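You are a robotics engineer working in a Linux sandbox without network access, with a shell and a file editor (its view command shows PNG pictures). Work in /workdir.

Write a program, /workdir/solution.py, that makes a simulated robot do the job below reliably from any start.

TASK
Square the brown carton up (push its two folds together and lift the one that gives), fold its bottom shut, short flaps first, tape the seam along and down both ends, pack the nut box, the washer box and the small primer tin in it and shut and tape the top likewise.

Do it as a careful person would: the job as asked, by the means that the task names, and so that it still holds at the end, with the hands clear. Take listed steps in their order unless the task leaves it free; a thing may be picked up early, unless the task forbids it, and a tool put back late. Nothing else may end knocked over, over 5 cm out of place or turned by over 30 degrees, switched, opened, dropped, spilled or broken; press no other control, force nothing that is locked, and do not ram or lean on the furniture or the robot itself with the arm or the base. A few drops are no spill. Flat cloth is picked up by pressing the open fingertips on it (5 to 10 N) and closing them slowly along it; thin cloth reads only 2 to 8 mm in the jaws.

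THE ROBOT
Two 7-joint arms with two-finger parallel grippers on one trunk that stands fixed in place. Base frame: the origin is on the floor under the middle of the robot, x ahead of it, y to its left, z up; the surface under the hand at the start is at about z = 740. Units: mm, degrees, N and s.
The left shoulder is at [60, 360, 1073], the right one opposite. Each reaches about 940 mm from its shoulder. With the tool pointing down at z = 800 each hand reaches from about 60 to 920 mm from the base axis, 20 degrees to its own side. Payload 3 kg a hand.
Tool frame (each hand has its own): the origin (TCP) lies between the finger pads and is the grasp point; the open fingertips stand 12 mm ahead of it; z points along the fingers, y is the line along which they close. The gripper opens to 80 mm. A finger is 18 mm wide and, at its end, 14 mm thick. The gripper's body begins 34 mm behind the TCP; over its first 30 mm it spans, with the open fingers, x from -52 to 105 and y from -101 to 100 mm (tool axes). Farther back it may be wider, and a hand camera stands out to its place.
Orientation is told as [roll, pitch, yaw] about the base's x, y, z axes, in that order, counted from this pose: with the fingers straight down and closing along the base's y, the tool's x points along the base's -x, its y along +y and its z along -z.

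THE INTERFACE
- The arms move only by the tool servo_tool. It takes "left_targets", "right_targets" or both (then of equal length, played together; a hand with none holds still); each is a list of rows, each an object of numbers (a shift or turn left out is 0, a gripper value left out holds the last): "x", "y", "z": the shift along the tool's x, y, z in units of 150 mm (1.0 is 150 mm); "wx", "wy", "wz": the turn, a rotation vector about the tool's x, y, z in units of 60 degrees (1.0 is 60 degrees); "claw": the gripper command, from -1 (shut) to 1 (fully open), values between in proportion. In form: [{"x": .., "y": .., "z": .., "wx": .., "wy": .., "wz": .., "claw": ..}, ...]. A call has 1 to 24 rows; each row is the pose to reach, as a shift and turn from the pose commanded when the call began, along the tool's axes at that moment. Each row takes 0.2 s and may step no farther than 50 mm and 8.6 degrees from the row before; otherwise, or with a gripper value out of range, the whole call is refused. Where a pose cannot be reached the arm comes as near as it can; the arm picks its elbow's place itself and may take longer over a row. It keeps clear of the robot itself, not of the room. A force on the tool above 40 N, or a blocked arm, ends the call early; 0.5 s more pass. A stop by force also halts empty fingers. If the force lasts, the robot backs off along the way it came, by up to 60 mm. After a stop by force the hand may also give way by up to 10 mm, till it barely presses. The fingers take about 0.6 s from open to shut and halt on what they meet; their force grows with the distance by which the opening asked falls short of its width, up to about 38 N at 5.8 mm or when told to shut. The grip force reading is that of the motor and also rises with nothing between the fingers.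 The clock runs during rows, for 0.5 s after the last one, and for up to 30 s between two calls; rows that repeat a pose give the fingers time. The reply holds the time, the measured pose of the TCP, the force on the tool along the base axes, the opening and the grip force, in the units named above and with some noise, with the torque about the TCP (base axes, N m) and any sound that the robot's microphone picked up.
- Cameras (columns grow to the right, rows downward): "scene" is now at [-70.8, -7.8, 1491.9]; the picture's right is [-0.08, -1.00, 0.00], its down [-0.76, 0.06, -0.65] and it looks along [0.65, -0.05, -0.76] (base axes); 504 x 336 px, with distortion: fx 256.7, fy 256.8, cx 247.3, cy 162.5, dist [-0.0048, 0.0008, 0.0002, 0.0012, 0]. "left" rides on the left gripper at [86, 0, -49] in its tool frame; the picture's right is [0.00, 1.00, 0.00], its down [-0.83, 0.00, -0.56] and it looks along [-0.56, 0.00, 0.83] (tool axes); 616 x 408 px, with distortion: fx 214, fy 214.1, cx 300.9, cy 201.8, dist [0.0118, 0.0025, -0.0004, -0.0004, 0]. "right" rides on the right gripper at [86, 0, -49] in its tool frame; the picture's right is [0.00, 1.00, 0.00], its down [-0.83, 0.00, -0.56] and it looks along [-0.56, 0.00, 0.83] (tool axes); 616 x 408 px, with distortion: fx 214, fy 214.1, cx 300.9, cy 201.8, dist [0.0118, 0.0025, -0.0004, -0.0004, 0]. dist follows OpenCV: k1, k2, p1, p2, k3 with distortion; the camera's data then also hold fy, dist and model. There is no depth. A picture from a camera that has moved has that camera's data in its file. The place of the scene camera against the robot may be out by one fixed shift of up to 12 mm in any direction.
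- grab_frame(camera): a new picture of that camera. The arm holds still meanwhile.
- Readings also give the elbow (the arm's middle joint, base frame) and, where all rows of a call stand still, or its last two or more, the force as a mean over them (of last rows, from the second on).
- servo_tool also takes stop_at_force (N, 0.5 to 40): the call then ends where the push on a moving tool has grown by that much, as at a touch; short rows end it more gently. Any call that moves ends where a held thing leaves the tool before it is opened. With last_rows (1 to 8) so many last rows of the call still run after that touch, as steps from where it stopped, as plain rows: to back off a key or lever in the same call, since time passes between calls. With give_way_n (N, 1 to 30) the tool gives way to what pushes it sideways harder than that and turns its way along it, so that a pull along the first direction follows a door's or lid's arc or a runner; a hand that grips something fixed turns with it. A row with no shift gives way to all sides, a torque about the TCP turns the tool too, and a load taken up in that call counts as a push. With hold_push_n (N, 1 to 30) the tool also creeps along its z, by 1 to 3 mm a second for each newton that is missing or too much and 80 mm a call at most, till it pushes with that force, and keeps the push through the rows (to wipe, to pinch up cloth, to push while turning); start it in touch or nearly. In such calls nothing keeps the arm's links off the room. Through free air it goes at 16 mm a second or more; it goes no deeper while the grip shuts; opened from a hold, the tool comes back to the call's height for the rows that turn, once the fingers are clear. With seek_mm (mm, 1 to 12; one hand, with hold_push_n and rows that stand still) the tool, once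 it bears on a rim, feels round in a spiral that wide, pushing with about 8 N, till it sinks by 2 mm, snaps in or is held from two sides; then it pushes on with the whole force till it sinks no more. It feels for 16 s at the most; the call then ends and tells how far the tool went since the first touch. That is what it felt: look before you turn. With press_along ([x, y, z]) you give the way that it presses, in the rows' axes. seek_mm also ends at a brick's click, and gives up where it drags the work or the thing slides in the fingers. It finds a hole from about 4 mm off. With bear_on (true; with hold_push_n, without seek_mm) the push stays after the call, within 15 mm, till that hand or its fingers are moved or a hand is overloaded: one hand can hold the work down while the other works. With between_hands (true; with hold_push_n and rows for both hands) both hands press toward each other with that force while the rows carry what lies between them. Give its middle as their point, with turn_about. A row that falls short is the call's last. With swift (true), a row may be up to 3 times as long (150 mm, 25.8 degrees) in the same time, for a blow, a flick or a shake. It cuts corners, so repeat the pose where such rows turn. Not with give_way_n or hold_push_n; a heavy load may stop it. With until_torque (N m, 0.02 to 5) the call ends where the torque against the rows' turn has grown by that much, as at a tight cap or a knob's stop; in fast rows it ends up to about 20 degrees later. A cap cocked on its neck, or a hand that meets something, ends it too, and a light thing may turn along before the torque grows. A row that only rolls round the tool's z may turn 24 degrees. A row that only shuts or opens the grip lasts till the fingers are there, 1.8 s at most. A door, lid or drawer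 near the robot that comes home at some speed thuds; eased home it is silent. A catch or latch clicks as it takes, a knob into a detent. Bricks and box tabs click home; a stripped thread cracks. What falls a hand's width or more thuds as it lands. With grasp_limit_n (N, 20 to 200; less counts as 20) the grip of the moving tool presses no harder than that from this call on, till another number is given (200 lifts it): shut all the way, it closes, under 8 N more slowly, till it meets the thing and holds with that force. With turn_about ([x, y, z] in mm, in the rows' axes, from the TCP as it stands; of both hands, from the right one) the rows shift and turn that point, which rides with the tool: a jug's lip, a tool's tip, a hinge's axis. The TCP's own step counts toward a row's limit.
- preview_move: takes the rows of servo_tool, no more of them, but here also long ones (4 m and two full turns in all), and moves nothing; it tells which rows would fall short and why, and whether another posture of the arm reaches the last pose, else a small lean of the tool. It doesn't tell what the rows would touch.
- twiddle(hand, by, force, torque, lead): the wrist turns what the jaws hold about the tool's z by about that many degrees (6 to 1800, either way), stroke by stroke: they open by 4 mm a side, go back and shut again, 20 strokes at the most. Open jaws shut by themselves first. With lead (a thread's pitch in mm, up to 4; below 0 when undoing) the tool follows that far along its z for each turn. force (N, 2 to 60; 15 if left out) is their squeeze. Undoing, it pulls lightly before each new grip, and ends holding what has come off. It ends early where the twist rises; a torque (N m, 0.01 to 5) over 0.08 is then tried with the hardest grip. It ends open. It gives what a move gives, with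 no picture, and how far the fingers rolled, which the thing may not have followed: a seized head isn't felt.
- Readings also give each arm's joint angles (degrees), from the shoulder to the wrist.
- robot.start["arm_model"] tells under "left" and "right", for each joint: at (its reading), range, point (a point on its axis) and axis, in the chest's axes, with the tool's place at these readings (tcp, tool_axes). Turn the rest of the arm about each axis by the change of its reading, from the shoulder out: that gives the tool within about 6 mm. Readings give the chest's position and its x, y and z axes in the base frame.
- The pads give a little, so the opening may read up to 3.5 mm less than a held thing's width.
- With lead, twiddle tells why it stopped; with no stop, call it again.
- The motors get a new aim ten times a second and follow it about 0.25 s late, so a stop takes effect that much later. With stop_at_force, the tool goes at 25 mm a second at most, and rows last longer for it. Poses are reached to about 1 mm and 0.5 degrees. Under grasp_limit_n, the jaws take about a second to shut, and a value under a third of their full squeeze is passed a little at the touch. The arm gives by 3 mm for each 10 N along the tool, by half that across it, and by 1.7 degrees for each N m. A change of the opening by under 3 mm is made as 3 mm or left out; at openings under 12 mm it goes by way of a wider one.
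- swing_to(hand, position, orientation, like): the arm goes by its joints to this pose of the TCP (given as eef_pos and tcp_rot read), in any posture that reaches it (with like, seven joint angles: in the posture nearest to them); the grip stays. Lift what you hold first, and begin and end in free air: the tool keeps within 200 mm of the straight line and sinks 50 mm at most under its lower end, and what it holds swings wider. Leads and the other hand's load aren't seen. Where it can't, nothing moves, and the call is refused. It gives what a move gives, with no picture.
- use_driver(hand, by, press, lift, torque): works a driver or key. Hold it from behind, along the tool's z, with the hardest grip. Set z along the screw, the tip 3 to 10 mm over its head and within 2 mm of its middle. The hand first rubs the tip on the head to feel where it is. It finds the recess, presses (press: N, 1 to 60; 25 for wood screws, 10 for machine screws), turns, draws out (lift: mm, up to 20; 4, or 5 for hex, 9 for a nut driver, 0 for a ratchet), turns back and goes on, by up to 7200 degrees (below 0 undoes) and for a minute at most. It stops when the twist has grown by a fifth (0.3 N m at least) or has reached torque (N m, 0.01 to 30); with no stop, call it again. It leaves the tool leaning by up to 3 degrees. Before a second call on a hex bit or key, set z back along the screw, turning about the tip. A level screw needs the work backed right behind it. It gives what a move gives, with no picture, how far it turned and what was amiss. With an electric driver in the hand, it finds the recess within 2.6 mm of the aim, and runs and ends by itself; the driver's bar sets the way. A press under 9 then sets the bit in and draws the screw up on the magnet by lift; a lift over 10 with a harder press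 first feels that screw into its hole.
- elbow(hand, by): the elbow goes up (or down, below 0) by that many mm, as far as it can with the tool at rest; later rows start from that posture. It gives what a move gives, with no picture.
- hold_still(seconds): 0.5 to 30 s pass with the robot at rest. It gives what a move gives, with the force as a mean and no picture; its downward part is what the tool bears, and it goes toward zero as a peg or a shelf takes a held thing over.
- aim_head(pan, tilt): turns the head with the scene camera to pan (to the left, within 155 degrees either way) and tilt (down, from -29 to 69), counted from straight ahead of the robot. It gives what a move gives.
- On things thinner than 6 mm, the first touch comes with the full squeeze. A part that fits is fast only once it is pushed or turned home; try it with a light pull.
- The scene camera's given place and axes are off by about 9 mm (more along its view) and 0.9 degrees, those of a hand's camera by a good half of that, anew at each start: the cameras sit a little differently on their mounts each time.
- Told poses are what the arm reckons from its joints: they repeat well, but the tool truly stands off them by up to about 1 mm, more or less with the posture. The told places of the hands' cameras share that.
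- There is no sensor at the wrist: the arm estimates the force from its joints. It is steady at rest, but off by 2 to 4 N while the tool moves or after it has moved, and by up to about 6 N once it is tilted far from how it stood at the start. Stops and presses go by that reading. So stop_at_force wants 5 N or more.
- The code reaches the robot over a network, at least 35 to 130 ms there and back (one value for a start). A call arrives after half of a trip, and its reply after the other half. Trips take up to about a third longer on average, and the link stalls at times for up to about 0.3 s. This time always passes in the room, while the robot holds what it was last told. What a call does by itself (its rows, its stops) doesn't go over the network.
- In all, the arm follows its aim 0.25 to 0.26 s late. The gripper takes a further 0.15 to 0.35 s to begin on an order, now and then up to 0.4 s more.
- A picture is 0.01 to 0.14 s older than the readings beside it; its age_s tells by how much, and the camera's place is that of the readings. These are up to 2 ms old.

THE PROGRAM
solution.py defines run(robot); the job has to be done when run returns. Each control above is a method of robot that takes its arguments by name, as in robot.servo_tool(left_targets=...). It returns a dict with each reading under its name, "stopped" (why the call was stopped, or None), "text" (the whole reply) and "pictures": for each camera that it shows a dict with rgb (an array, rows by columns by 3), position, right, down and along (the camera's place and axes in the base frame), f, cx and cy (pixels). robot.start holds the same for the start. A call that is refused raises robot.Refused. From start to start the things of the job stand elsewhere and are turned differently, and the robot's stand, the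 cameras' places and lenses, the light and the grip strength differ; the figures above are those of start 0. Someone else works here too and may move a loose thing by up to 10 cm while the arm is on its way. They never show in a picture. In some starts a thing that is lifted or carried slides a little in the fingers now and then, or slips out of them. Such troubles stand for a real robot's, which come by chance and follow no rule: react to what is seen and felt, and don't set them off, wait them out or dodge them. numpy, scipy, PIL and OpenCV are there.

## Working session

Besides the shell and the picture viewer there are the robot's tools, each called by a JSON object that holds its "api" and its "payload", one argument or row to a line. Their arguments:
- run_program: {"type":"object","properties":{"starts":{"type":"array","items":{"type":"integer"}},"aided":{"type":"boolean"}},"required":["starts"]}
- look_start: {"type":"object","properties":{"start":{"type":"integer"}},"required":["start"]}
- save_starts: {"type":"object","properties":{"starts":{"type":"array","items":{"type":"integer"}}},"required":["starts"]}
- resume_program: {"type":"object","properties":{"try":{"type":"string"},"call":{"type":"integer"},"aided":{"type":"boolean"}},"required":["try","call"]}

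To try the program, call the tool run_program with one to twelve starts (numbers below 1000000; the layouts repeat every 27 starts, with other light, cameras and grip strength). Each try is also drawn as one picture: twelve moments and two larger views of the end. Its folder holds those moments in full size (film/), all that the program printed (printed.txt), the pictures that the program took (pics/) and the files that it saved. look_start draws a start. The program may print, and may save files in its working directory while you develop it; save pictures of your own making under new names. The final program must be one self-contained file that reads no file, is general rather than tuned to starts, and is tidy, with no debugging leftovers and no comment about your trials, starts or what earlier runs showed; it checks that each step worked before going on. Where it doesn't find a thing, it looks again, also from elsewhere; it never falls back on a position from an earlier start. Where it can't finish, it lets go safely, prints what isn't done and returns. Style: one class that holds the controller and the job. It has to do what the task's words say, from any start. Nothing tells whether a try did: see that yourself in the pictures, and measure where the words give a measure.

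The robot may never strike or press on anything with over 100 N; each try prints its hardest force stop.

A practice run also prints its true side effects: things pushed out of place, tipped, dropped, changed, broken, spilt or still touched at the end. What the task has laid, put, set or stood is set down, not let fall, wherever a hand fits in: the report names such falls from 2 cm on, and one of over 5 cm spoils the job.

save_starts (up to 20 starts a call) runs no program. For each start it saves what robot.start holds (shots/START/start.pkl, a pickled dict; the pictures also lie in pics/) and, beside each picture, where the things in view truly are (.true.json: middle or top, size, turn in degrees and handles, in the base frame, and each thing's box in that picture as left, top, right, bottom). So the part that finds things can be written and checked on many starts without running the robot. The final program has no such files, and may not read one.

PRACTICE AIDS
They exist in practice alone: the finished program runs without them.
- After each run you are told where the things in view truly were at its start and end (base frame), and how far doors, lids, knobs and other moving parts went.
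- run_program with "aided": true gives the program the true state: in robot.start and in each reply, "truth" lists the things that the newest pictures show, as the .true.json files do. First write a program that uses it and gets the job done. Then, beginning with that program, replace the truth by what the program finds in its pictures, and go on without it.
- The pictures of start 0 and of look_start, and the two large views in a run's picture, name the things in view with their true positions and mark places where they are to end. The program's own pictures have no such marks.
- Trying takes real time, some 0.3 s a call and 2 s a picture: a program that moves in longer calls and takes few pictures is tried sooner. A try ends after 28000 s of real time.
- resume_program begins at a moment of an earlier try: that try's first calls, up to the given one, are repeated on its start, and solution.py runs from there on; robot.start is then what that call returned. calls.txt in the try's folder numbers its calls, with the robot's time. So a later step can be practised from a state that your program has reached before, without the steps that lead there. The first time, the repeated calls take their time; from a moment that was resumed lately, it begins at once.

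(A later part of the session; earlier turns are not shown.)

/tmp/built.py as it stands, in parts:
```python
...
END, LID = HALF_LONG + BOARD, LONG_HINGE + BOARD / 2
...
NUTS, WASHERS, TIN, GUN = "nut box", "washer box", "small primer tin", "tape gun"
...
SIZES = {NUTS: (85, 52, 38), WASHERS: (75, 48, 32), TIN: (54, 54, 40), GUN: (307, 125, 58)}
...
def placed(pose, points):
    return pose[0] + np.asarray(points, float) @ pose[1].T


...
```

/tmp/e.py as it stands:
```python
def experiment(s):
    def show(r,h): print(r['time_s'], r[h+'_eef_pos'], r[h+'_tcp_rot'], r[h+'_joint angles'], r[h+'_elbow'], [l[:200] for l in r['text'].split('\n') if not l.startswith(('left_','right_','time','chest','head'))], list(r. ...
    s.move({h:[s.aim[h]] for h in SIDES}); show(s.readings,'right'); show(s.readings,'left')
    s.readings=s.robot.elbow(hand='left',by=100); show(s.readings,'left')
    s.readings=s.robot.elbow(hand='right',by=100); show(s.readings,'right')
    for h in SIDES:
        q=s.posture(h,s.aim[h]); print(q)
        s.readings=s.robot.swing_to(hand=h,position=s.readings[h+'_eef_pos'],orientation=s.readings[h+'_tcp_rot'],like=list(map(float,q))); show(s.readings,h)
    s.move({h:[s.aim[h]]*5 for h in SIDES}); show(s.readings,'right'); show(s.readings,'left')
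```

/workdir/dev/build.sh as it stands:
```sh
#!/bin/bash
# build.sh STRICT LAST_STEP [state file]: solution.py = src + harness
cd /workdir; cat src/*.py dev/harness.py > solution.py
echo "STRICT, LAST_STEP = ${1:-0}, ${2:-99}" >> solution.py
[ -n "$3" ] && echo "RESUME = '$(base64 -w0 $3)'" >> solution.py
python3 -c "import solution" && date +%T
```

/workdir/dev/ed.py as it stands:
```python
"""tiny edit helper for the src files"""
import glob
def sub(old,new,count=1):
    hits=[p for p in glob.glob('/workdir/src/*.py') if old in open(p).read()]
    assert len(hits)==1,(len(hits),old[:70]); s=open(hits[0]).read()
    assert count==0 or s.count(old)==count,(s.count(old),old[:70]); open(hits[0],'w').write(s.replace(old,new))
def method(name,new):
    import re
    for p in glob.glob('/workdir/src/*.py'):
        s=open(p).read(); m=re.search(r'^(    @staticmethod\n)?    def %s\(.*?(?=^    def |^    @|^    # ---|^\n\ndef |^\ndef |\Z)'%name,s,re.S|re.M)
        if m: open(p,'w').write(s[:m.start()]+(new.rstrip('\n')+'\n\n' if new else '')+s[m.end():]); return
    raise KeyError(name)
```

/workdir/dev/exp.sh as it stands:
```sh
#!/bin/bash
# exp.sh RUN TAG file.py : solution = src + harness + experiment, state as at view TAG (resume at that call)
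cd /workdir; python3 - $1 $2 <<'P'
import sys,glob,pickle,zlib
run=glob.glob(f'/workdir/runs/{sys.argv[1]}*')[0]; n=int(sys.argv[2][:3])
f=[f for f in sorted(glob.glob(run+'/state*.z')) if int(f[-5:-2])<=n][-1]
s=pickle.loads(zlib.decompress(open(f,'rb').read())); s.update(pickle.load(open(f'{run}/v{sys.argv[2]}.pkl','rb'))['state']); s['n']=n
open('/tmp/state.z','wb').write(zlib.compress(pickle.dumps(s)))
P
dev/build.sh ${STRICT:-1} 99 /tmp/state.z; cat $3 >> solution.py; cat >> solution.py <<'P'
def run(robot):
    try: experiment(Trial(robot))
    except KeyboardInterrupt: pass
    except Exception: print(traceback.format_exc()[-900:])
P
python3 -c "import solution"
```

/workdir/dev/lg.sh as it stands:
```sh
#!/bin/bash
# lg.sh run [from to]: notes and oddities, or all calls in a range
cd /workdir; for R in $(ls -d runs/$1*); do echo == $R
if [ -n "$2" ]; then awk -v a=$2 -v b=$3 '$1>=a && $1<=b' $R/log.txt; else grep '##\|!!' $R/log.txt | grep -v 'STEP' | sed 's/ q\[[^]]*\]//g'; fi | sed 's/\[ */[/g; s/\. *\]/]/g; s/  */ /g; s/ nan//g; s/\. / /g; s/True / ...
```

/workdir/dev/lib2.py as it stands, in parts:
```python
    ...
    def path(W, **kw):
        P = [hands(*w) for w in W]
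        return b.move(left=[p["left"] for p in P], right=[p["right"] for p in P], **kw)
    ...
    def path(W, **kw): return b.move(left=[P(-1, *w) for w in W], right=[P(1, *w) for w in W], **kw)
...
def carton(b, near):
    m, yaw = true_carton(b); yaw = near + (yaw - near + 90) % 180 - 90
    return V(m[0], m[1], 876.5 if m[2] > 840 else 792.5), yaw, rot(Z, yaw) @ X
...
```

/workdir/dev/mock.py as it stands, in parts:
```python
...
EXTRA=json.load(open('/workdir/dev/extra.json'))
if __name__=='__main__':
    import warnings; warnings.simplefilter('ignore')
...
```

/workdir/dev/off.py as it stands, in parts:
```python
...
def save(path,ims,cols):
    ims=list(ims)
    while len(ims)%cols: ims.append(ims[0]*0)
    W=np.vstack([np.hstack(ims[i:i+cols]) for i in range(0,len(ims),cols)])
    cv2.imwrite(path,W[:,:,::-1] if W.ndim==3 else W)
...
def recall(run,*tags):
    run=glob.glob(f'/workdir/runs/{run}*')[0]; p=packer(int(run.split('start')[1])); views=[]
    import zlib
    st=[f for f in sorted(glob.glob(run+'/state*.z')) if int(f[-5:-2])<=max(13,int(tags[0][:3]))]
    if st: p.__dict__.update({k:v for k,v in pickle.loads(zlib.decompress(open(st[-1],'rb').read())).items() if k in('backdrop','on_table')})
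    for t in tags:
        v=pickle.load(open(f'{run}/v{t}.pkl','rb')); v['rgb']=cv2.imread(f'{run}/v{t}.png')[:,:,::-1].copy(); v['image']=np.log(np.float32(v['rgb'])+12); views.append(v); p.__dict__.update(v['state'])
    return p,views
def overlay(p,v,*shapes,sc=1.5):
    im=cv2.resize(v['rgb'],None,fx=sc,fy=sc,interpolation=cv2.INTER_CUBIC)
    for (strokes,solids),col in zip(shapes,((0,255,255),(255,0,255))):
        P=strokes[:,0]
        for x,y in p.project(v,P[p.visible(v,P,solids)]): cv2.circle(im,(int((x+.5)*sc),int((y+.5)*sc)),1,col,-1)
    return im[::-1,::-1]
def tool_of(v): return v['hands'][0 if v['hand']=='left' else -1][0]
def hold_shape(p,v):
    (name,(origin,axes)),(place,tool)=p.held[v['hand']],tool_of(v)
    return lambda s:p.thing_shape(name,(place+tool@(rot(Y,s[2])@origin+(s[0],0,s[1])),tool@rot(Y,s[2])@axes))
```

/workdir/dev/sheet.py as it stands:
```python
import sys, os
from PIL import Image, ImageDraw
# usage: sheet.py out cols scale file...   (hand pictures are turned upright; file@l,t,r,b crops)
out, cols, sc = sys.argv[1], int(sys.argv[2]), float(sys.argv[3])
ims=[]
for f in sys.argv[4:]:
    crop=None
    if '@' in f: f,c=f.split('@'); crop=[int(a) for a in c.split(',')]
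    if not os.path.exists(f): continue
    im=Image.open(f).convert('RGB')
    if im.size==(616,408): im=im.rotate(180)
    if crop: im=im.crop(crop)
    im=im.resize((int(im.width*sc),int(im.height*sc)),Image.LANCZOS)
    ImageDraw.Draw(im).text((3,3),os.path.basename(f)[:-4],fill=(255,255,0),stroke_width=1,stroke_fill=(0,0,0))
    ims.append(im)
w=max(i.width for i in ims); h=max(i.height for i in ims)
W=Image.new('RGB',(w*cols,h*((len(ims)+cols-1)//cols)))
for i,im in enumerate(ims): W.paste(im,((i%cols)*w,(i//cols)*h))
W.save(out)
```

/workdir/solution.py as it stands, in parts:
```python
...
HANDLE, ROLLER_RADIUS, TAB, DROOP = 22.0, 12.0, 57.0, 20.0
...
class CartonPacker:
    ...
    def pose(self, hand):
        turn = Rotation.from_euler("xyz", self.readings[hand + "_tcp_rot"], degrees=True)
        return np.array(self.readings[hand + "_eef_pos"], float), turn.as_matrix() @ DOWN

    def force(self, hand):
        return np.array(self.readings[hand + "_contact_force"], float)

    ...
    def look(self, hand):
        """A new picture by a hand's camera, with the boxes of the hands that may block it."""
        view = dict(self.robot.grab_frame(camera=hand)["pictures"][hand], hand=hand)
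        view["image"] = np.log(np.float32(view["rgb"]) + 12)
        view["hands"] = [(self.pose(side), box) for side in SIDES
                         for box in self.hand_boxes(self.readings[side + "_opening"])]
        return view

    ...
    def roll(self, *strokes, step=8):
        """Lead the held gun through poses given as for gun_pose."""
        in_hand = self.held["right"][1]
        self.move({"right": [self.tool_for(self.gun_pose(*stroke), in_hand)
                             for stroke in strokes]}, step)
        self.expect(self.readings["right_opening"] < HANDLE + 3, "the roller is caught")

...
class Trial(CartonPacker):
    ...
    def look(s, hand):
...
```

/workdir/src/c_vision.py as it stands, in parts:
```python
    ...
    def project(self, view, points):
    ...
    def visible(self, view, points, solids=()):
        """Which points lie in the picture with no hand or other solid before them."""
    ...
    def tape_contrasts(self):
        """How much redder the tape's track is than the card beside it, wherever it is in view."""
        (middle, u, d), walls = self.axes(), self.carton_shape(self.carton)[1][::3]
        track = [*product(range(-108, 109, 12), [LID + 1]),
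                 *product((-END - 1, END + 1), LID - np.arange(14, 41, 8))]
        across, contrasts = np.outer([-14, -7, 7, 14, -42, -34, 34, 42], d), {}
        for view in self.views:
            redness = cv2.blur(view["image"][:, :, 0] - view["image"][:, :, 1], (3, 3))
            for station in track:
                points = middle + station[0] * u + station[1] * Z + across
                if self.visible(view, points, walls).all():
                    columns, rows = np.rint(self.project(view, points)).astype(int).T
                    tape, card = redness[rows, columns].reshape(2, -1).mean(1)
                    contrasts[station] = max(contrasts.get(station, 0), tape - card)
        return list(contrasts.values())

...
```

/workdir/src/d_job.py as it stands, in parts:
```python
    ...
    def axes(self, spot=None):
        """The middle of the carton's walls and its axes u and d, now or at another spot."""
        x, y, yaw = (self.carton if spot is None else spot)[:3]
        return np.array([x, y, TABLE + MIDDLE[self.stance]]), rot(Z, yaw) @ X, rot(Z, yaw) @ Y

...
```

```bash
cd /workdir && f() { W=150 dev/lg.sh $1 $2 $3 | sed 's/ q\[[^]]*\]//g; s/<tape_seam//; s/<run_gun//'; }; f 073_start21 151 156; f 073_start21 207 225; f 073_start2 132 137; f 073_start0 110 122; grep -h 'measure tape\|STEP' runs/073_start25/log.txt | grep tape | head -3
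```

```text
== runs/073_start21
151 hold tape gun e0.40 n64 [5.5 -0.1 -1.3 -0.2]
152 343s run_gun R[784 -147 1036] F[-1.2 -0.5 -2.5] o22 g20 
153 347s run_gun R[759 -151 1106] F[2.1 -0.9 -0.6] o23 g21 heard: rip
154 349s run_gun R[741 -154 1111] F[4.1 -0.8 0.4] o24 g20 
155 350s press_roller R[741 -154 1105] F[4.9 -0.8 -1.8] o24 g21 heard: rip
155 extra 0
156 351s run_gun R[716 -159 1103] F[6.7 -0.4 -3.9] o27 g21 
156 RECOVER
== runs/073_start21
207 hold tape gun e0.39 n64 [-0.2 0.2 -0.8 -0.3]
208 479s run_gun R[781 -145 1042] F[-1.1 -1.2 -2.7] o22 g21 
209 483s run_gun R[756 -149 1110] F[0.5 -0.3 -2] o22 g21 heard: rip
210 485s run_gun R[737 -152 1114] F[-1.5 -0.5 -2.5] o22 g22 
211 486s press_roller R[737 -152 1112] F[-1 -0.1 5.8] o22 g21 
211 extra 0
212 487s run_gun R[712 -156 1112] F[-1.1 -0.7 7.9] o22 g22 heard: rip
213 489s run_gun R[679 -162 1112] F[0.8 -0.7 9.5] o22 g21 heard: rip
214 491s run_gun L[476 -34 988] F[-1.3 -2.3 0.3] o56 g0 
215 495s travel L[630 -108 984] F[3 -2.3 2.4] o76 g0 
216 497s hold_down L[630 -108 943] F[0.8 -2.8 13.9] o76 g0 
217 502s run_gun R[457 -199 1094] F[-2.7 -1.1 4.1] o23 g21 heard: rip, rip, rip
218 504s run_gun R[352 -216 1050] F[-1.2 -0.7 -0.8] o22 g21 heard: rip, rip
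219 507s run_gun R[305 -224 997] F[-0.7 -0.7 -4.3] o22 g21 
220 508s press_roller R[308 -223 997] F[-4 -1.7 -4.5] o22 g21 
221 509s press_roller R[309 -223 996] F[-5.2 -2.4 -4.7] o22 g21 heard: rip
221 extra 1.5
222 512s run_gun R[307 -224 945] F[-3.8 -2.2 -3.2] o22 g21 heard: rip
223 514s run_gun R[380 -211 1024] F[-1.7 -0.9 -3.4] o22 g21 
224 515s run_gun R[394 -209 1033] F[-9.2 -2.3 3] o23 g20 
225 516s run_gun R[411 -206 1040] F[-8.4 -2.8 5.8] o24 g21 
225 RECOVER
== runs/073_start2
132 308s run_gun R[834 -123 1039] F[2.6 -2.1 -3.6] o22 g22 
133 312s run_gun R[810 -123 1108] F[2.9 -0.9 -5.7] o22 g22 heard: rip
134 314s run_gun R[791 -124 1112] F[3.1 -2.7 -4.5] o22 g22 
135 315s press_roller R[791 -124 1110] F[3.5 -2.3 2.9] o22 g22 !! heard: snap, rip
135 extra 0
136 316s run_gun R[765 -125 1110] F[4.6 -2.1 4.5] o22 g22 
137 318s run_gun R[732 -125 1109] F[4.4 -1.6 6.2] o22 g22 heard: rip
== runs/073_start21
132 294s travel<inspect L[562 -51 1136] F[-1.2 -3.6 0] o80 g0 R[595 -343 1135] F[1.4 -1 -1.9] o80 g0 q[3 -2 -10 113 25 76 -74
133 296s travel<inspect L[592 -30 1149] F[0.7 -2.5 1.6] o80 g0 R[592 -351 1150] F[1.6 -0.9 -2.6] o80 g0 q[4 -4 -10 113 20 74 
135 carton e0.22 e0.22 n608 [595 -181.3 10 89.7 45.7 86.5 35.3 86] drift [3.3 9.9 5.3] err [-0.5 -0.8 0 0.1 0.1 -0.4 -0.7 -1] 1s
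135 STEP 10 tape the bottom 10:54:04
136 301s travel L[504 -192 1037] F[0.8 -2.9 0.7] o80 g0 R[638 -767 960] F[0.8 0.1 -1.4] o80 g0 q[-14 37 -28 86 19 6
137 measure tape gun m1.00 e0.32 [699 -765.3 17.5] err [-0 0.7 0.5] tilt 0
== runs/073_start22
133 carton e0.26 e0.26 n591 [662.7 -151.5 1.2 89.9 46.4 84.8 36 85] drift [5.7 8.8 5.2] err [0.2 -0.5 0.2 -0 0.7 -2.1 -0.1 -2] 1s
133 STEP 10 tape the bottom 10:54:16
134 287s travel L[572 -149 1036] F[-1 -0.1 1.3] o80 g0 R[715 -576 959] F[-1.8 -0.7 -0.8] o80 g0 q[-11 31 -8 91 5 58 
135 measure tape gun m1.00 e0.35 [775.1 -574.6 10.2] err [1.1 1.4 0.2] tilt 0
136 293s tape_seam L[572 -153 981] F[0.1 1.8 6.5] o80 g0 
137 294s tape_seam L[572 -153 966] F[0.9 2.2 8.9] o57 g2 
== runs/073_start25
132 carton e0.25 e0.25 n616 [660.2 -138 -1.8 89.9 46 81.5 35.7 88.6] drift [4.3 5.8 2.1] err [0.2 2 0.2 -0.1 -0 -5.4 0.3 1.6] 3s
132 STEP 10 tape the bottom 10:54:22
133 303s travel L[570 -130 1037] F[-0.5 -1.1 -0.6] o80 g0 R[787 -588 960] F[-1.1 0.7 0.4] o80 g0 q[-10 47 -11 65 9 
134 measure tape gun m1.00 e0.33 [845.8 -587.8 8.9] err [0.8 0.2 -0.1] tilt 0
135 309s tape_seam L[570 -136 982] F[-1 0.2 4.6] o80 g0 
136 311s tape_seam L[570 -135 966] F[-0.9 0.5 5.7] o56 g1 
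137 312s hold_down L[570 -137 944] F[-2.9 -0.4 10] o55 g0 
137 RECOVER
== runs/073_start0
110 267s travel L[641 -122 983] F[-0.3 0.3 -1.2] o76 g0 
111 269s hold_down L[641 -123 944] F[-1.2 1.2 12.6] o76 g1 
112 274s run_gun R[465 -206 1096] F[0.4 2.2 9.7] o22 g38 heard: rip, rip, rip
113 276s run_gun R[359 -218 1051] F[0.9 2.1 3] o22 g38 heard: rip, rip
114 279s run_gun R[312 -224 996] F[-0.6 1.3 -3.3] o22 g38 
115 280s press_roller R[314 -224 996] F[-4.2 1.3 -3.7] o22 g38 
116 281s press_roller R[316 -224 996] F[-6.1 0.8 -3.1] o22 g38 heard: rip
116 extra 1.5
117 284s run_gun R[313 -224 945] F[-6.2 0.4 -2.7] o22 g39 heard: rip
118 286s run_gun R[386 -215 1024] F[-2.8 1.8 -4.3] o22 g38 !! heard: snap
119 287s run_gun R[355 -220 1021] F[-0.5 2.2 -3] o22 g39 
120 290s run_gun R[354 -371 1081] F[-0.3 1.8 -3.2] o22 g38 
121 291s run_gun L[642 -123 996] F[0.5 1.1 -0.7] o76 g0 
122 296s travel<put_down R[506 -488 988] F[-0.9 1.6 -3.5] o22 g37 
13 ## measure tape gun True m0.95 e0.29 [ 846.8 -587.6    9.2] err [1.8 0.4 0.2] tilt 0
132 ## STEP 10 tape the bottom 10:54:22
134 ## measure tape gun True m1.00 e0.33 [ 845.8 -587.8    8.9] err [ 0.8  0.2 -0.1] tilt 0
```

```bash
cd /workdir && python3 dev/sheet.py /tmp/o.png 2 1.0 runs/073_start0/v132l.png runs/073_start2/v166r.png runs/073_start21/v242l.png runs/073_start21/v243r.png
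```

```text
(no output)
```

View /tmp/o.png

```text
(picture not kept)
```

```bash
cd /workdir && cat > dev/tabs.py <<'E'
"""print the tape on both end walls, every 2 mm down, for each check in the runs"""
import sys,re; sys.path.insert(0,'/workdir/dev')
from off import *
for pat in sys.argv[1:]:
  for R in sorted(glob.glob(f'/workdir/runs/{pat}*')):
    log=open(R+'/log.txt').read(); g=re.findall(r'run_gun<\S* R.* g(\d+)',log)
    for n in re.findall(r'^(\d+) ## tape',log,re.M):
        n=int(n); import off; G=glob.glob
        off.glob.glob=lambda x,R=R,G=G:[R] if x==R+'*' else G(x)
        p,views=recall(R.split('/')[-1],f'{n-1:03d}l',f'{n:03d}r'); off.glob.glob=G
        p.carton=np.array([float(x) for x in re.search(rf'^{n} ## carton.*?\[([^]]*)\]',log,re.M)[1].split()])
        middle,u,d=p.axes(); out=[]
        for v,e in zip(views,(-1,1)):
            red=v['image'][:,:,0]-v['image'][:,:,1]; s=''
            for h in np.arange(1,66,2):
                P=middle+e*(END+.5)*u+(LID-h)*Z+np.outer([*range(-16,17,3),*range(-46,-29,3),*range(31,47,3)],d)
                x=cv2.remap(red,np.float32(p.project(v,P))[None],None,cv2.INTER_LINEAR).reshape(2,-1).mean(1); s+='#' if x[0]-x[1]>0.07 else '.'
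            out.append(s)
        print(R.split('/')[-1].ljust(13),n,'g'+(g[0] if g else '?'),*out)
E
python3 dev/tabs.py 069 071 072 073
```

```text
Traceback (most recent call last):
  File "/workdir/dev/tabs.py", line 17, in <module>
    x=cv2.remap(red,np.float32(p.project(v,P))[None],None,cv2.INTER_LINEAR).reshape(2,-1).mean(1); s+='#' if x[0]-x[1]>0.07 else '.'
      ~~~~~~~~~~~~~~~~~~~~~~~~~~~~~~~~~~~~~~~~~~~~~~~~~~~~~~~~~~~~~~~~~~~~~~~~~~~~~^^^^^^
ValueError: cannot reshape array of size 23 into shape (2,newaxis)
```

```bash
cd /workdir && sed -i 's/range(-16,17,3)/range(-16,18,3)/' dev/tabs.py && python3 dev/tabs.py 069 071 072 073
```

```text
069_start12   149 g25 ###############################.. #############################....
071_start12   305 g24 ################################# #################################
072_start14   164 g36 ##############################... ###############################..
072_start14   318 g36 ################################# #################################
072_start19   147 g28 ##############################... ############################.....
072_start19   303 g28 ################################# #################################
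072_start26   161 g33 ##############################... #############################....
072_start26   318 g33 ################################# #################################
072_start6    162 g31 ##############################... #############################....
072_start6    318 g31 ################################# #################################
072_start6    334 g31 ################################# #################################
073_start0    133 g38 ##############################... ##############################...
073_start17   205 g22 ###############################.. #############################....
073_start17   376 g22 ################################# ...................##############
073_start17   386 g22 ################################# ...................##############
073_start17   436 g22 ################################# #################################
073_start17   439 g22 ################################# #################################
073_start18   161 g32 ##############################... ##############################...
073_start18   347 g32 ################################# #################################
073_start2    166 g22 ###############################.. ..................##########.....
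073_start2    219 g22 ###############################.. ..................###########....
073_start2    272 g22 ###############################.. ..................###########....
073_start21   243 g20 ###############################.. .................................
073_start22   178 g23 ###############################.. ############################.....
073_start22   356 g23 ################################# .....................############
073_start22   381 g23 ################################# .....................############
073_start4    162 g33 ###############################.. #############################....
073_start4    314 g33 ################################# #################################
```

```bash
cd /workdir && grep '^13[13] ' runs/073_start0/log.txt | cut -c1-250; cat > /tmp/t.py <<'E'
import sys,re; sys.path.insert(0,'/workdir/dev')
from off import *
p,views=recall('073_start0','132l','133r'); log=open('/workdir/runs/073_start0/log.txt').read()
p.carton=np.array([float(x) for x in re.search(r'^133 ## carton.*?\[([^]]*)\]',log,re.M)[1].split()])
middle,u,d=p.axes(); v=views[0]; im=cv2.resize(v['rgb'],None,fx=4,fy=4,interpolation=cv2.INTER_CUBIC)
for h in (14,22,30,38,50,60):
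    for x,y in p.project(v,middle-(END+1)*u+(LID-h)*Z+np.outer([-14,-7,7,14,-42,-34,34,42],d)): cv2.circle(im,(int(4*x+2),int(4*y+2)),2,(0,255,255),-1)
im2=cv2.resize(views[1]['rgb'],None,fx=4,fy=4,interpolation=cv2.INTER_CUBIC)
for h in (14,22,30,38,50,60):
    for x,y in p.project(views[1],middle+(END+1)*u+(LID-h)*Z+np.outer([-14,-7,7,14,-42,-34,34,42],d)): cv2.circle(im2,(int(4*x+2),int(4*y+2)),2,(0,255,255),-1)
save('/tmp/o.png',[im[::-1,::-1][550:1150,1200:1800],im2[::-1,::-1][550:1150,1200:1800]],2)
E
python3 /tmp/t.py
```

```text
131 318s travel<seam_taped L[ 424  -66 1028] F[-0.5  0.5 -2. ] o80 g0 q[ 43  -2   7 134  -8  30  21] R[ 776 -312 1028] F[-1.5  1.   0.2] o80 g0 q[ -17   54   38   49  -17   98 -134] 
133 ## carton True e0.18 e0.18 n800 [ 602.2 -189.2    7.4   90.5   82.4   86.1  101.6  102. ] drift [ 2.4 -0.7  0.3] err [-0.3 -0.2 -0.6  0.9 -7.8 -3.9 11.4 12. ] 1s
133 ## tape 27 [16 15 14 15 16 16 16 17 15 15 15 15 14 14 14 11 13 16 18 16 17 18  0 17 17 17 16]
133 ## RECOVER
```

View /tmp/o.png

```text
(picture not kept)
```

```bash
cd /workdir && cat > /tmp/t.py <<'E'
import sys,re; sys.path.insert(0,'/workdir/dev')
from off import *
for R,n in (('073_start0',133),('073_start21',243),('073_start4',162),('072_start14',318),('073_start18',347)):
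    p,views=recall(R,f'{n-1}l',f'{n}r'); log=open(f'/workdir/runs/{R}/log.txt').read()
    p.carton=np.array([float(x) for x in re.search(rf'^{n} ## carton.*?\[([^]]*)\]',log,re.M)[1].split()])
    middle,u,d=p.axes()
    for v in views:
        out=[]
        for a in range(-108,109,12):
            P=middle+a*u+(LID+1)*Z+np.outer([-14,-7,7,14,-42,-34,34,42],d)
            x=cv2.remap(cv2.blur(v['image'],(3,3)),np.float32(p.project(v,P))[None],None,cv2.INTER_LINEAR).reshape(2,4,3).mean(1); x=100*(x[0]-x[1])
            out.append(f'{x[0]-x[1]:.0f}/{x[1]:.0f}' if p.visible(v,P).all() else '--')
        print(*out)
E
python3 /tmp/t.py
```

```text
-- 15/-7 15/-7 15/-8 15/-8 16/-10 16/-11 16/-10 16/-12 15/-10 15/-11 15/-10 15/-9 14/-8 14/-7 13/-5 12/-4 13/-5 16/-9
-4/38 -6/38 -5/35 -3/28 0/20 4/11 9/2 12/-4 13/-6 13/-7 14/-8 12/-5 12/-4 11/-2 9/2 7/7 6/9 5/12 4/14
-- 16/-9 17/-9 17/-9 16/-11 16/-9 16/-9 17/-11 18/-12 17/-13 17/-13 16/-10 16/-11 16/-9 15/-8 14/-6 14/-5 14/-5 17/-12
-3/43 -5/40 -5/38 -3/33 -0/25 4/15 8/6 11/-2 14/-6 15/-8 15/-9 15/-8 15/-7 14/-5 14/-4 12/-2 11/1 10/3 10/3
14/-4 16/-4 16/-6 16/-6 17/-6 16/-6 18/-9 17/-10 17/-8 17/-10 15/-9 16/-9 15/-8 15/-5 14/-6 13/-1 13/-2 13/-1 15/-6
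6/15 6/12 8/7 11/1 14/-5 16/-6 16/-7 15/-7 16/-6 16/-7 15/-9 15/-7 15/-7 15/-5 14/-4 15/-3 14/-2 15/-3 15/-2
15/-5 15/-6 15/-6 16/-8 15/-7 16/-9 16/-9 16/-10 16/-11 17/-12 16/-12 16/-11 15/-11 15/-10 15/-11 15/-10 15/-10 15/-10 16/-9
2/25 2/21 3/16 6/10 10/2 13/-3 15/-7 16/-9 16/-11 16/-11 16/-11 15/-11 15/-9 14/-8 12/-4 10/-1 8/4 7/7 6/9
13/-4 13/-2 13/-3 14/-4 14/-5 14/-5 15/-6 14/-5 15/-7 15/-10 15/-9 14/-8 13/-7 14/-7 13/-6 12/-4 12/-3 12/-3 13/-5
-3/39 -2/31 -0/25 2/19 5/11 8/4 10/-1 11/-2 12/-3 12/-3 10/-1 8/1 5/8 3/11 0/15 -1/19 -2/20 -2/21 -2/20
```

```bash
cd /workdir && python3 - <<'E'
import sys; sys.path.insert(0,'dev')
from ed import *
sub('''            redness = cv2.blur(view["image"][:, :, 0] - view["image"][:, :, 1], (3, 3))
''','''            image = cv2.blur(view["image"], (3, 3))
''')
sub('''                    tape, card = redness[rows, columns].reshape(2, -1).mean(1)
                    contrasts[station] = max(contrasts.get(station, 0), tape - card)
''','''                    tape, card = image[rows, columns].reshape(2, -1, 3).mean(1)
                    red, green, _ = tape - card
                    contrast = red - green + max(green, 0) / 2
                    contrasts[station] = max(contrasts.get(station, 0), contrast)
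''')
sub('"""How much redder the tape\'s track is than the card beside it, wherever it is in view."""','"""How much redder or shinier the tape\'s track is than the card beside it, where in view."""')
s=open('dev/off.py').read().replace("run=glob.glob(f'/workdir/runs/{run}*')[0]","run=sorted(glob.glob(f'/workdir/runs/{run}*'))[0]"); open('dev/off.py','w').write(s)
s=open('dev/exp.sh').read().replace("run=glob.glob(f'/workdir/runs/{sys.argv[1]}*')[0]","run=sorted(glob.glob(f'/workdir/runs/{sys.argv[1]}*'))[0]"); open('dev/exp.sh','w').write(s)
s=open('dev/lg.sh').read().replace("$(ls -d runs/$1*)","$(ls -d runs/$1 2>/dev/null || ls -d runs/$1*)"); open('dev/lg.sh','w').write(s)
E
cat > dev/holds.py <<'E'
import sys,re; sys.path.insert(0,'/workdir/dev')
from off import *
def cases(pats,what):
  for pat in pats:
    for R in sorted(glob.glob(f'/workdir/runs/{pat}*')):
      for n,name,rest in re.findall(r'^(\d+) ## hold (.*?) (e0.*)',open(R+'/log.txt').read(),re.M):
        if what not in name: continue
        p,(v,)=recall(R.split('/')[-1],f"{int(n):03d}{'r' if name==GUN else 'l'}"); t=[t for t in v['truth'] if name in t['name']]
        if not t: continue
        place,tool=tool_of(v); true=(np.array(t[0]['centre'])-place)@tool-placed(p.held[v['hand']][1],(0,0,SIZES[name][2]/2))
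        yield R.split('/')[-1],n,p,v,true,rest
if __name__=='__main__':
    for R,n,p,v,true,rest in cases(sys.argv[2:],sys.argv[1]): print(R,n,re.sub(' +',' ',rest),'true',true.round(1))
E
python3 dev/holds.py gun 072 073
```

```text
072_start14 132 e0.38 n70 [-4.5 0.9 1.9 0.9] true [ 2.  -1.1  1.2]
072_start14 288 e0.39 n69 [-6. 0.7 1.8 0.9] true [ 1.4 -1.1 -0.1]
072_start19 115 e0.12 n93 [-4.7 -0.6 9.2 13.8] true [-0.  -0.8  0. ]
072_start19 273 e0.14 n93 [-6.5 -1. 7.9 15.3] true [ 0.1 -0.7  0.7]
072_start26 131 e0.43 n72 [-2.8 -0.6 -0.2 -0.2] true [-1.6 -0.2 -0.4]
072_start26 287 e0.44 n70 [-3.7 -0.6 -0.3 -0.7] true [-3.6 -1.3 -1.1]
072_start6 133 e0.40 n75 [-3.1 -0.6 1.2 0.3] true [ 0.2 -0.4  0.7]
072_start6 287 e0.41 n74 [-3.8 -0.9 2.5 -0. ] true [-0.2 -1.   1.2]
073_start0 102 e0.42 n66 [-2.4 -0.7 0.8 0.2] true [ 0.7 -0.4 -0.2]
073_start17 147 e0.41 n66 [-0.5 -0.1 -0.4 8.8] true [ 1.7 -0.4  7. ]
073_start17 175 e0.39 n68 [ 2.7 0.3 -0.4 -0.6] true [ 2.  -0.9  0.2]
073_start17 347 e0.39 n68 [ 1.3 0.3 -1. -0.8] true [-0.9 -1.   0.5]
073_start17 401 e0.39 n68 [ 3.3 0.1 -1.1 -0.8] true [ 0.4 -1.1  0.2]
073_start18 131 e0.42 n70 [ 0. 0.6 0.3 -0.8] true [ 0.  -0.6 -0.4]
073_start18 317 e0.42 n68 [-0.4 0.4 0.6 -0.3] true [-0.1 -0.2  0.4]
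073_start2 131 e0.41 n69 [ 1.5 1.2 -3.1 -0.7] true [ 2.7 -0.9 -0.7]
073_start2 182 e0.41 n69 [ 2. 1. -1.5 -0. ] true [ 2.2 -1.   2.1]
073_start2 236 e0.40 n69 [ 2.2 1.2 -2. -0.1] true [ 3.  -0.5  1.3]
073_start2 289 e0.42 n69 [ 1.5 1. -1.9 -0.2] true [ 3.1 -0.6  0.6]
073_start21 151 e0.40 n64 [ 5.5 -0.1 -1.3 -0.2] true [-0.5 -0.3  0.4]
073_start21 207 e0.39 n64 [-0.2 0.2 -0.8 -0.3] true [-0.4 -1.  -0.1]
073_start21 260 e0.39 n64 [ 1.6 -0.1 0. 0.6] true [ 2.  -0.5  1.4]
073_start22 148 e0.44 n66 [2. 0.9 0.2 0. ] true [ 2.7 -0.3  0.8]
073_start22 322 e0.46 n66 [-0. 1. 0.9 -0.2] true [ 1.7 -0.5  0.9]
073_start22 397 e0.45 n68 [-0.3 1. 1.3 0.1] true [ 1.7 -0.9  1.1]
073_start4 132 e0.38 n68 [ 1.9 -0.6 -1.2 -0.3] true [ 1.2 -1.2 -0.1]
073_start4 285 e0.40 n70 [ 2. -0.3 -1.9 -0.4] true [ 1.2 -1.1 -0.4]
```

```bash
cd /workdir && cat > /tmp/t.py <<'E'
import sys,re; sys.path.insert(0,'/workdir/dev')
from off import *
ims=[]
for R,n in (('073_start21','151r'),('072_start14','288r')):
    p,(v,)=recall(R,n); ims.append(overlay(p,v,hold_shape(p,v)([0,0,0]),sc=3)[:700,560:1320])
save('/tmp/o.png',ims,2)
E
python3 /tmp/t.py
```

```text
(no output)
```

View /tmp/o.png

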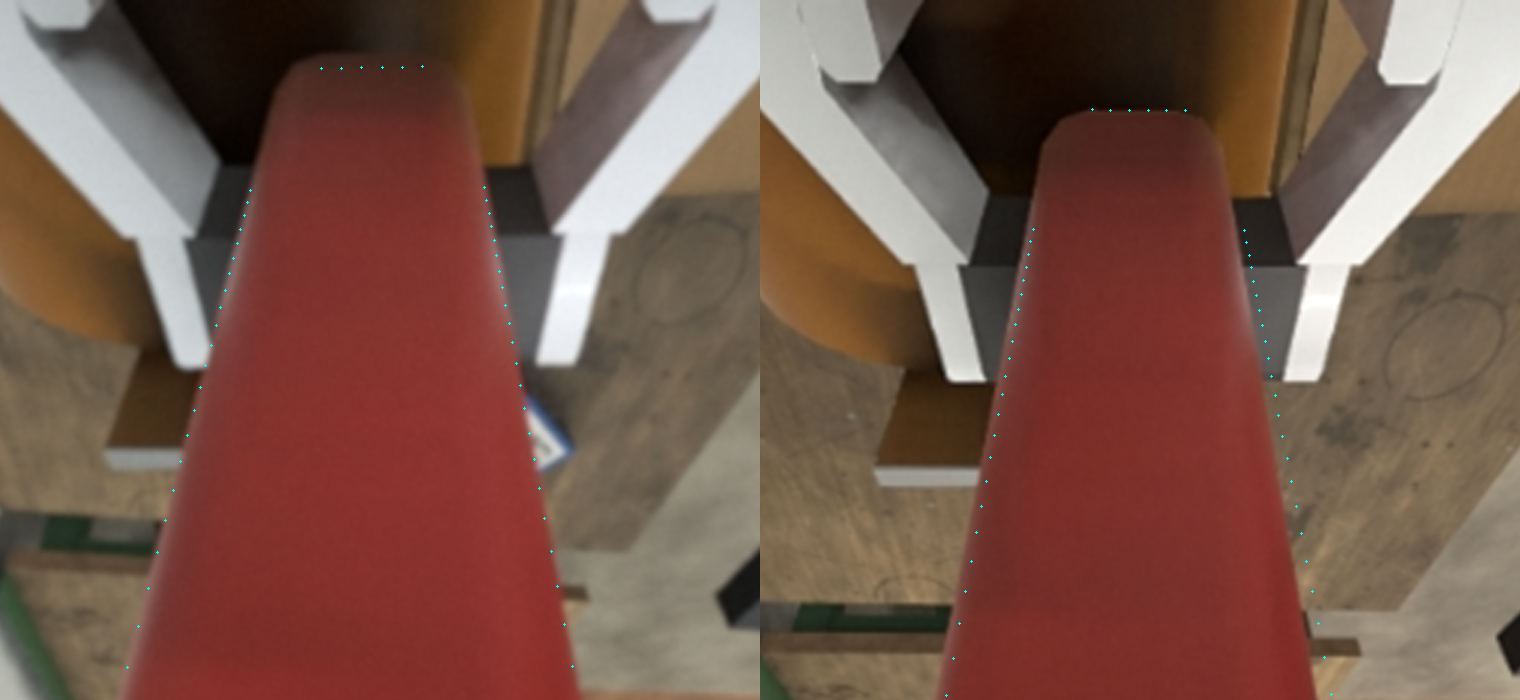

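```bash
cd /workdir && cat > dev/far.py <<'E'
def far_tab(s):
    middle,u,d=s.axes(); v=s.look('right'); red=v['image'][:,:,0]-v['image'][:,:,1]; out=''
    for h in np.arange(1,66,2):
        P=middle+(END+.5)*u+(LID-h)*Z+np.outer([*range(-16,18,3),*range(-46,-29,3),*range(31,47,3)],d)
        x=cv2.remap(red,np.float32(s.project(v,P))[None],None,cv2.INTER_LINEAR).reshape(2,-1).mean(1); out+='?' if not s.visible(v,P).all() else '#' if x[0]-x[1]>0.07 else '.'
    print(out)
def roller(s):
    v=s.look('right'); t=s.seen.get(GUN); place,tool=s.pose('right')
    return ((np.array(t['centre'])-place)@tool-placed(s.held['right'][1],(0,0,29))).round(1) if t else None
E
cat dev/far.py > /tmp/e.py; cat >> /tmp/e.py <<'E'
def experiment(s):
    s.carton[:2]-=55*s.axes()[2][:2]
    for slope in (95,84,108):
        s.roll((END+28,30,slope),(END+24,-TAB,slope),step=20); s.roll((END+17,-TAB,slope)); f0=s.force('right'); out=[]
        for a in (8,4,0,-5,-10,-16,-22,-16,-10,0,8,24):
            s.roll((END+a,-TAB,slope),step=5); out.append(f"{12-a}:{(s.force('right')-f0)@s.axes()[1]:.1f}/o{s.readings['right_opening']:.1f}"+('R' if 'rip' in s.heard else ''))
        print(slope,*out,roller(s))
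E
dev/exp.sh 073_start21 207r /tmp/e.py && sed -i 's/< HANDLE + 3, "the roller/< HANDLE + 9, "the roller/' solution.py
```

```text
11:34:54
```

{"api": "resume_program", "payload": {
  "try": "073_start21",
  "call": 207,
  "aided": true
}}

```text
start 21: the program ran to its end; ended at 511 s after 33 calls; force stops 0; side effects: parcel back bottom is still touched; parcel front bottom is still touched; parcel gun is still touched; picture: runs/074_start21/film.png
truly, at the start (base frame, mm): brown carton middle [555.0, -272.0, 742.0], turned -67.0 degrees; nut box middle [466.0, -22.0, 759.0], turned 99.0 degrees; brown carton inside top [514.0, -289.0, 828.0], turned -67.0 degrees; washer box middle [585.0, -65.0, 756.0], turned 167.0 degrees; small primer tin middle [576.0, 49.0, 760.0], turned 119.0 degrees; brown carton left bottom flap middle [458.0, -274.0, 749.0], turned to 0.0 degrees (shut 90.0, open 0.0); brown carton front bottom flap middle [468.0, -308.0, 742.0], turned to 0.0 degrees (shut 90.0, open 0.0); brown carton left wall middle [541.0, -240.0, 749.0], turned to 2.0 degrees (shut 90.0, open 0.0); brown carton back bottom flap middle [534.0, -465.0, 752.0], turned to 0.0 degrees (shut 90.0, open 0.0); brown carton back wall middle [620.0, -429.0, 752.0], turned to 178.0 degrees (shut 90.0, open 0.0); brown carton left top flap middle [624.0, -205.0, 749.0], turned to 0.0 degrees (shut 90.0, open 0.0); brown carton front top flap middle [642.0, -236.0, 742.0], turned to 0.0 degrees (shut 90.0, open 0.0); brown carton back top flap middle [707.0, -393.0, 752.0], turned to 0.0 degrees (shut 90.0, open 0.0)
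truly, at the end (base frame, mm): brown carton middle [603.0, -265.0, 876.0], turned 8.0 degrees; nut box middle [587.0, 168.0, 759.0], turned 140.0 degrees; brown carton inside top [591.0, -179.0, 921.0], turned 8.0 degrees; washer box middle [745.0, 236.0, 756.0], turned 160.0 degrees; small primer tin middle [727.0, 126.0, 760.0], turned -171.0 degrees; brown carton left bottom flap middle [513.0, -189.0, 923.0], turned to 89.7 degrees (shut 90.0, open 0.0); red tape gun middle [833.0, -191.0, 1067.0], turned -172.0 degrees; brown carton left wall middle [470.0, -195.0, 876.0], turned to 89.9 degrees (shut 90.0, open 0.0); brown carton front bottom flap middle [597.0, -222.0, 928.0], turned to 89.2 degrees (shut 90.0, open 0.0); brown carton back bottom flap middle [585.0, -135.0, 928.0], turned to 89.5 degrees (shut 90.0, open 0.0); brown carton back wall middle [579.0, -93.0, 876.0], turned to 90.1 degrees (shut 90.0, open 0.0); brown carton left top flap middle [470.0, -195.0, 787.0], turned to 0.0 degrees (shut 90.0, open 0.0); brown carton right bottom flap middle [669.0, -168.0, 923.0], turned to 89.7 degrees (shut 90.0, open 0.0); brown carton back top flap middle [580.0, -93.0, 783.0], turned to 1.2 degrees (shut 90.0, open 0.0); brown carton right wall middle [712.0, -162.0, 876.0], turned to 89.9 degrees (shut 90.0, open 0.0); carton leaflet middle [929.0, -341.0, 873.0], turned -105.0 degrees
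truly, parts that move: brown carton left bottom flap turns from 90 (shut) to 0 (open) degrees: 0 at the start, 0 to 118.4 on the way, 89.7 at the end; brown carton front bottom flap turns from 90 (shut) to 0 (open) degrees: 0 at the start, -0.2 to 90 on the way, 89.2 at the end; brown carton left wall turns from 90 (shut) to 0 (open) degrees: 2 at the start, 2 to 132 on the way, 89.9 at the end; brown carton back bottom flap turns from 90 (shut) to 0 (open) degrees: 0 at the start, -0.1 to 90 on the way, 89.5 at the end; brown carton back wall turns from 90 (shut) to 0 (open) degrees: 178 at the start, 48 to 178 on the way, 90.1 at the end; brown carton left top flap turns from 90 (shut) to 0 (open) degrees: 0 at the start, 0 to 0 on the way, 0 at the end; brown carton front top flap turns from 90 (shut) to 0 (open) degrees: 0 at the start, 0 to 4.4 on the way, 1.3 at the end; brown carton back top flap turns from 90 (shut) to 0 (open) degrees: 0 at the start, 0 to 1.6 on the way, 1.2 at the end
95 4:3.1/o22.2 8:4.3/o22.2 12:4.2/o22.9 17:5.0/o23.3 22:4.1/o23.7 28:4.9/o24.4 34:5.0/o25.2 28:0.4/o24.8 22:1.0/o24.1 12:1.2/o22.9 4:1.0/o22.2 -12:0.7/o21.8 [-3.8 -1.2  0.4]
84 4:3.0/o21.8 8:3.6/o22.2 12:3.4/o22.6 17:4.2/o22.9 22:4.5/o23.7 28:7.6/o24.1 34:7.4/o25.2 28:2.9/o24.4 22:2.5/o23.7 12:2.9/o22.6 4:2.3/o22.2 -12:-0.7/o21.8 [-7.1 -0.7  1. ]
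~~~~^^^^^^^^^^^^^^
  File "solution.py", line 1457, in experiment
    s.roll((END+28,30,slope),(END+24,-TAB,slope),step=20); s.roll((END+17,-TAB,slope)); f0=s.force('right'); out=[]
    ~~~~~~^^^^^^^^^^^^^^^^^^^^^^^^^^^^^^^^^^^^^^^^^^^^^^^
  File "solution.py", line 1138, in roll
    self.move({"right": [self.tool_for(self.gun_pose(*stroke), in_hand)
    ~~~~~~~~~^^^^^^^^^^^^^^^^^^^^^^^^^^^^^^^^^^^^^^^^^^^^^^^^^^^^^^^^^^
                         for stroke in strokes]}, step)
                         ^^^^^^^^^^^^^^^^^^^^^^^^^^^^^^
  File "solution.py", line 212, in move
    self.review({hand: way[-1] for hand, way in part.items()}, "stop_at_force" in options)
    ~~~~~~~~~~~^^^^^^^^^^^^^^^^^^^^^^^^^^^^^^^^^^^^^^^^^^^^^^^^^^^^^^^^^^^^^^^^^^^^^^^^^^^
  File "solution.py", line 233, in review
    raise RuntimeError(stopped or "a pose was out of reach")
RuntimeError: a pose was out of reach
```

```bash
cd /workdir && cat dev/far.py > /tmp/e.py; cat >> /tmp/e.py <<'E'
def experiment(s):
    slope=92
    s.roll((END+28,30,slope),(END+24,-TAB,slope),step=20); s.roll((END+17,-TAB,slope)); f0=s.force('right')
    def go(i,h,sl=slope,step=5):
        s.roll((END+12-i,h,sl),step=step); f=s.force('right')-f0; print(f"i{i} h{h}: {f@s.axes()[1]:.1f},{f[2]:.1f} o{s.readings['right_opening']:.1f} {s.heard[7:]}",end='| ')
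    for i in (2,4,6,8,12): go(i,-57)
    for h in (-52,-47,-42,-37): go(12,h)
    go(15,-37); go(18,-37); go(-3,-37); go(-3,-22)
    for i in (2,4,6,8,12): go(i,-22)
    go(15,-15); go(18,-8)
    s.roll((END+20,-8,92),(END+45,-20,85)); print(s.heard); far_tab(s); print(roller(s))
E
dev/exp.sh 073_start21 207r /tmp/e.py
```

```text
11:43:57
```

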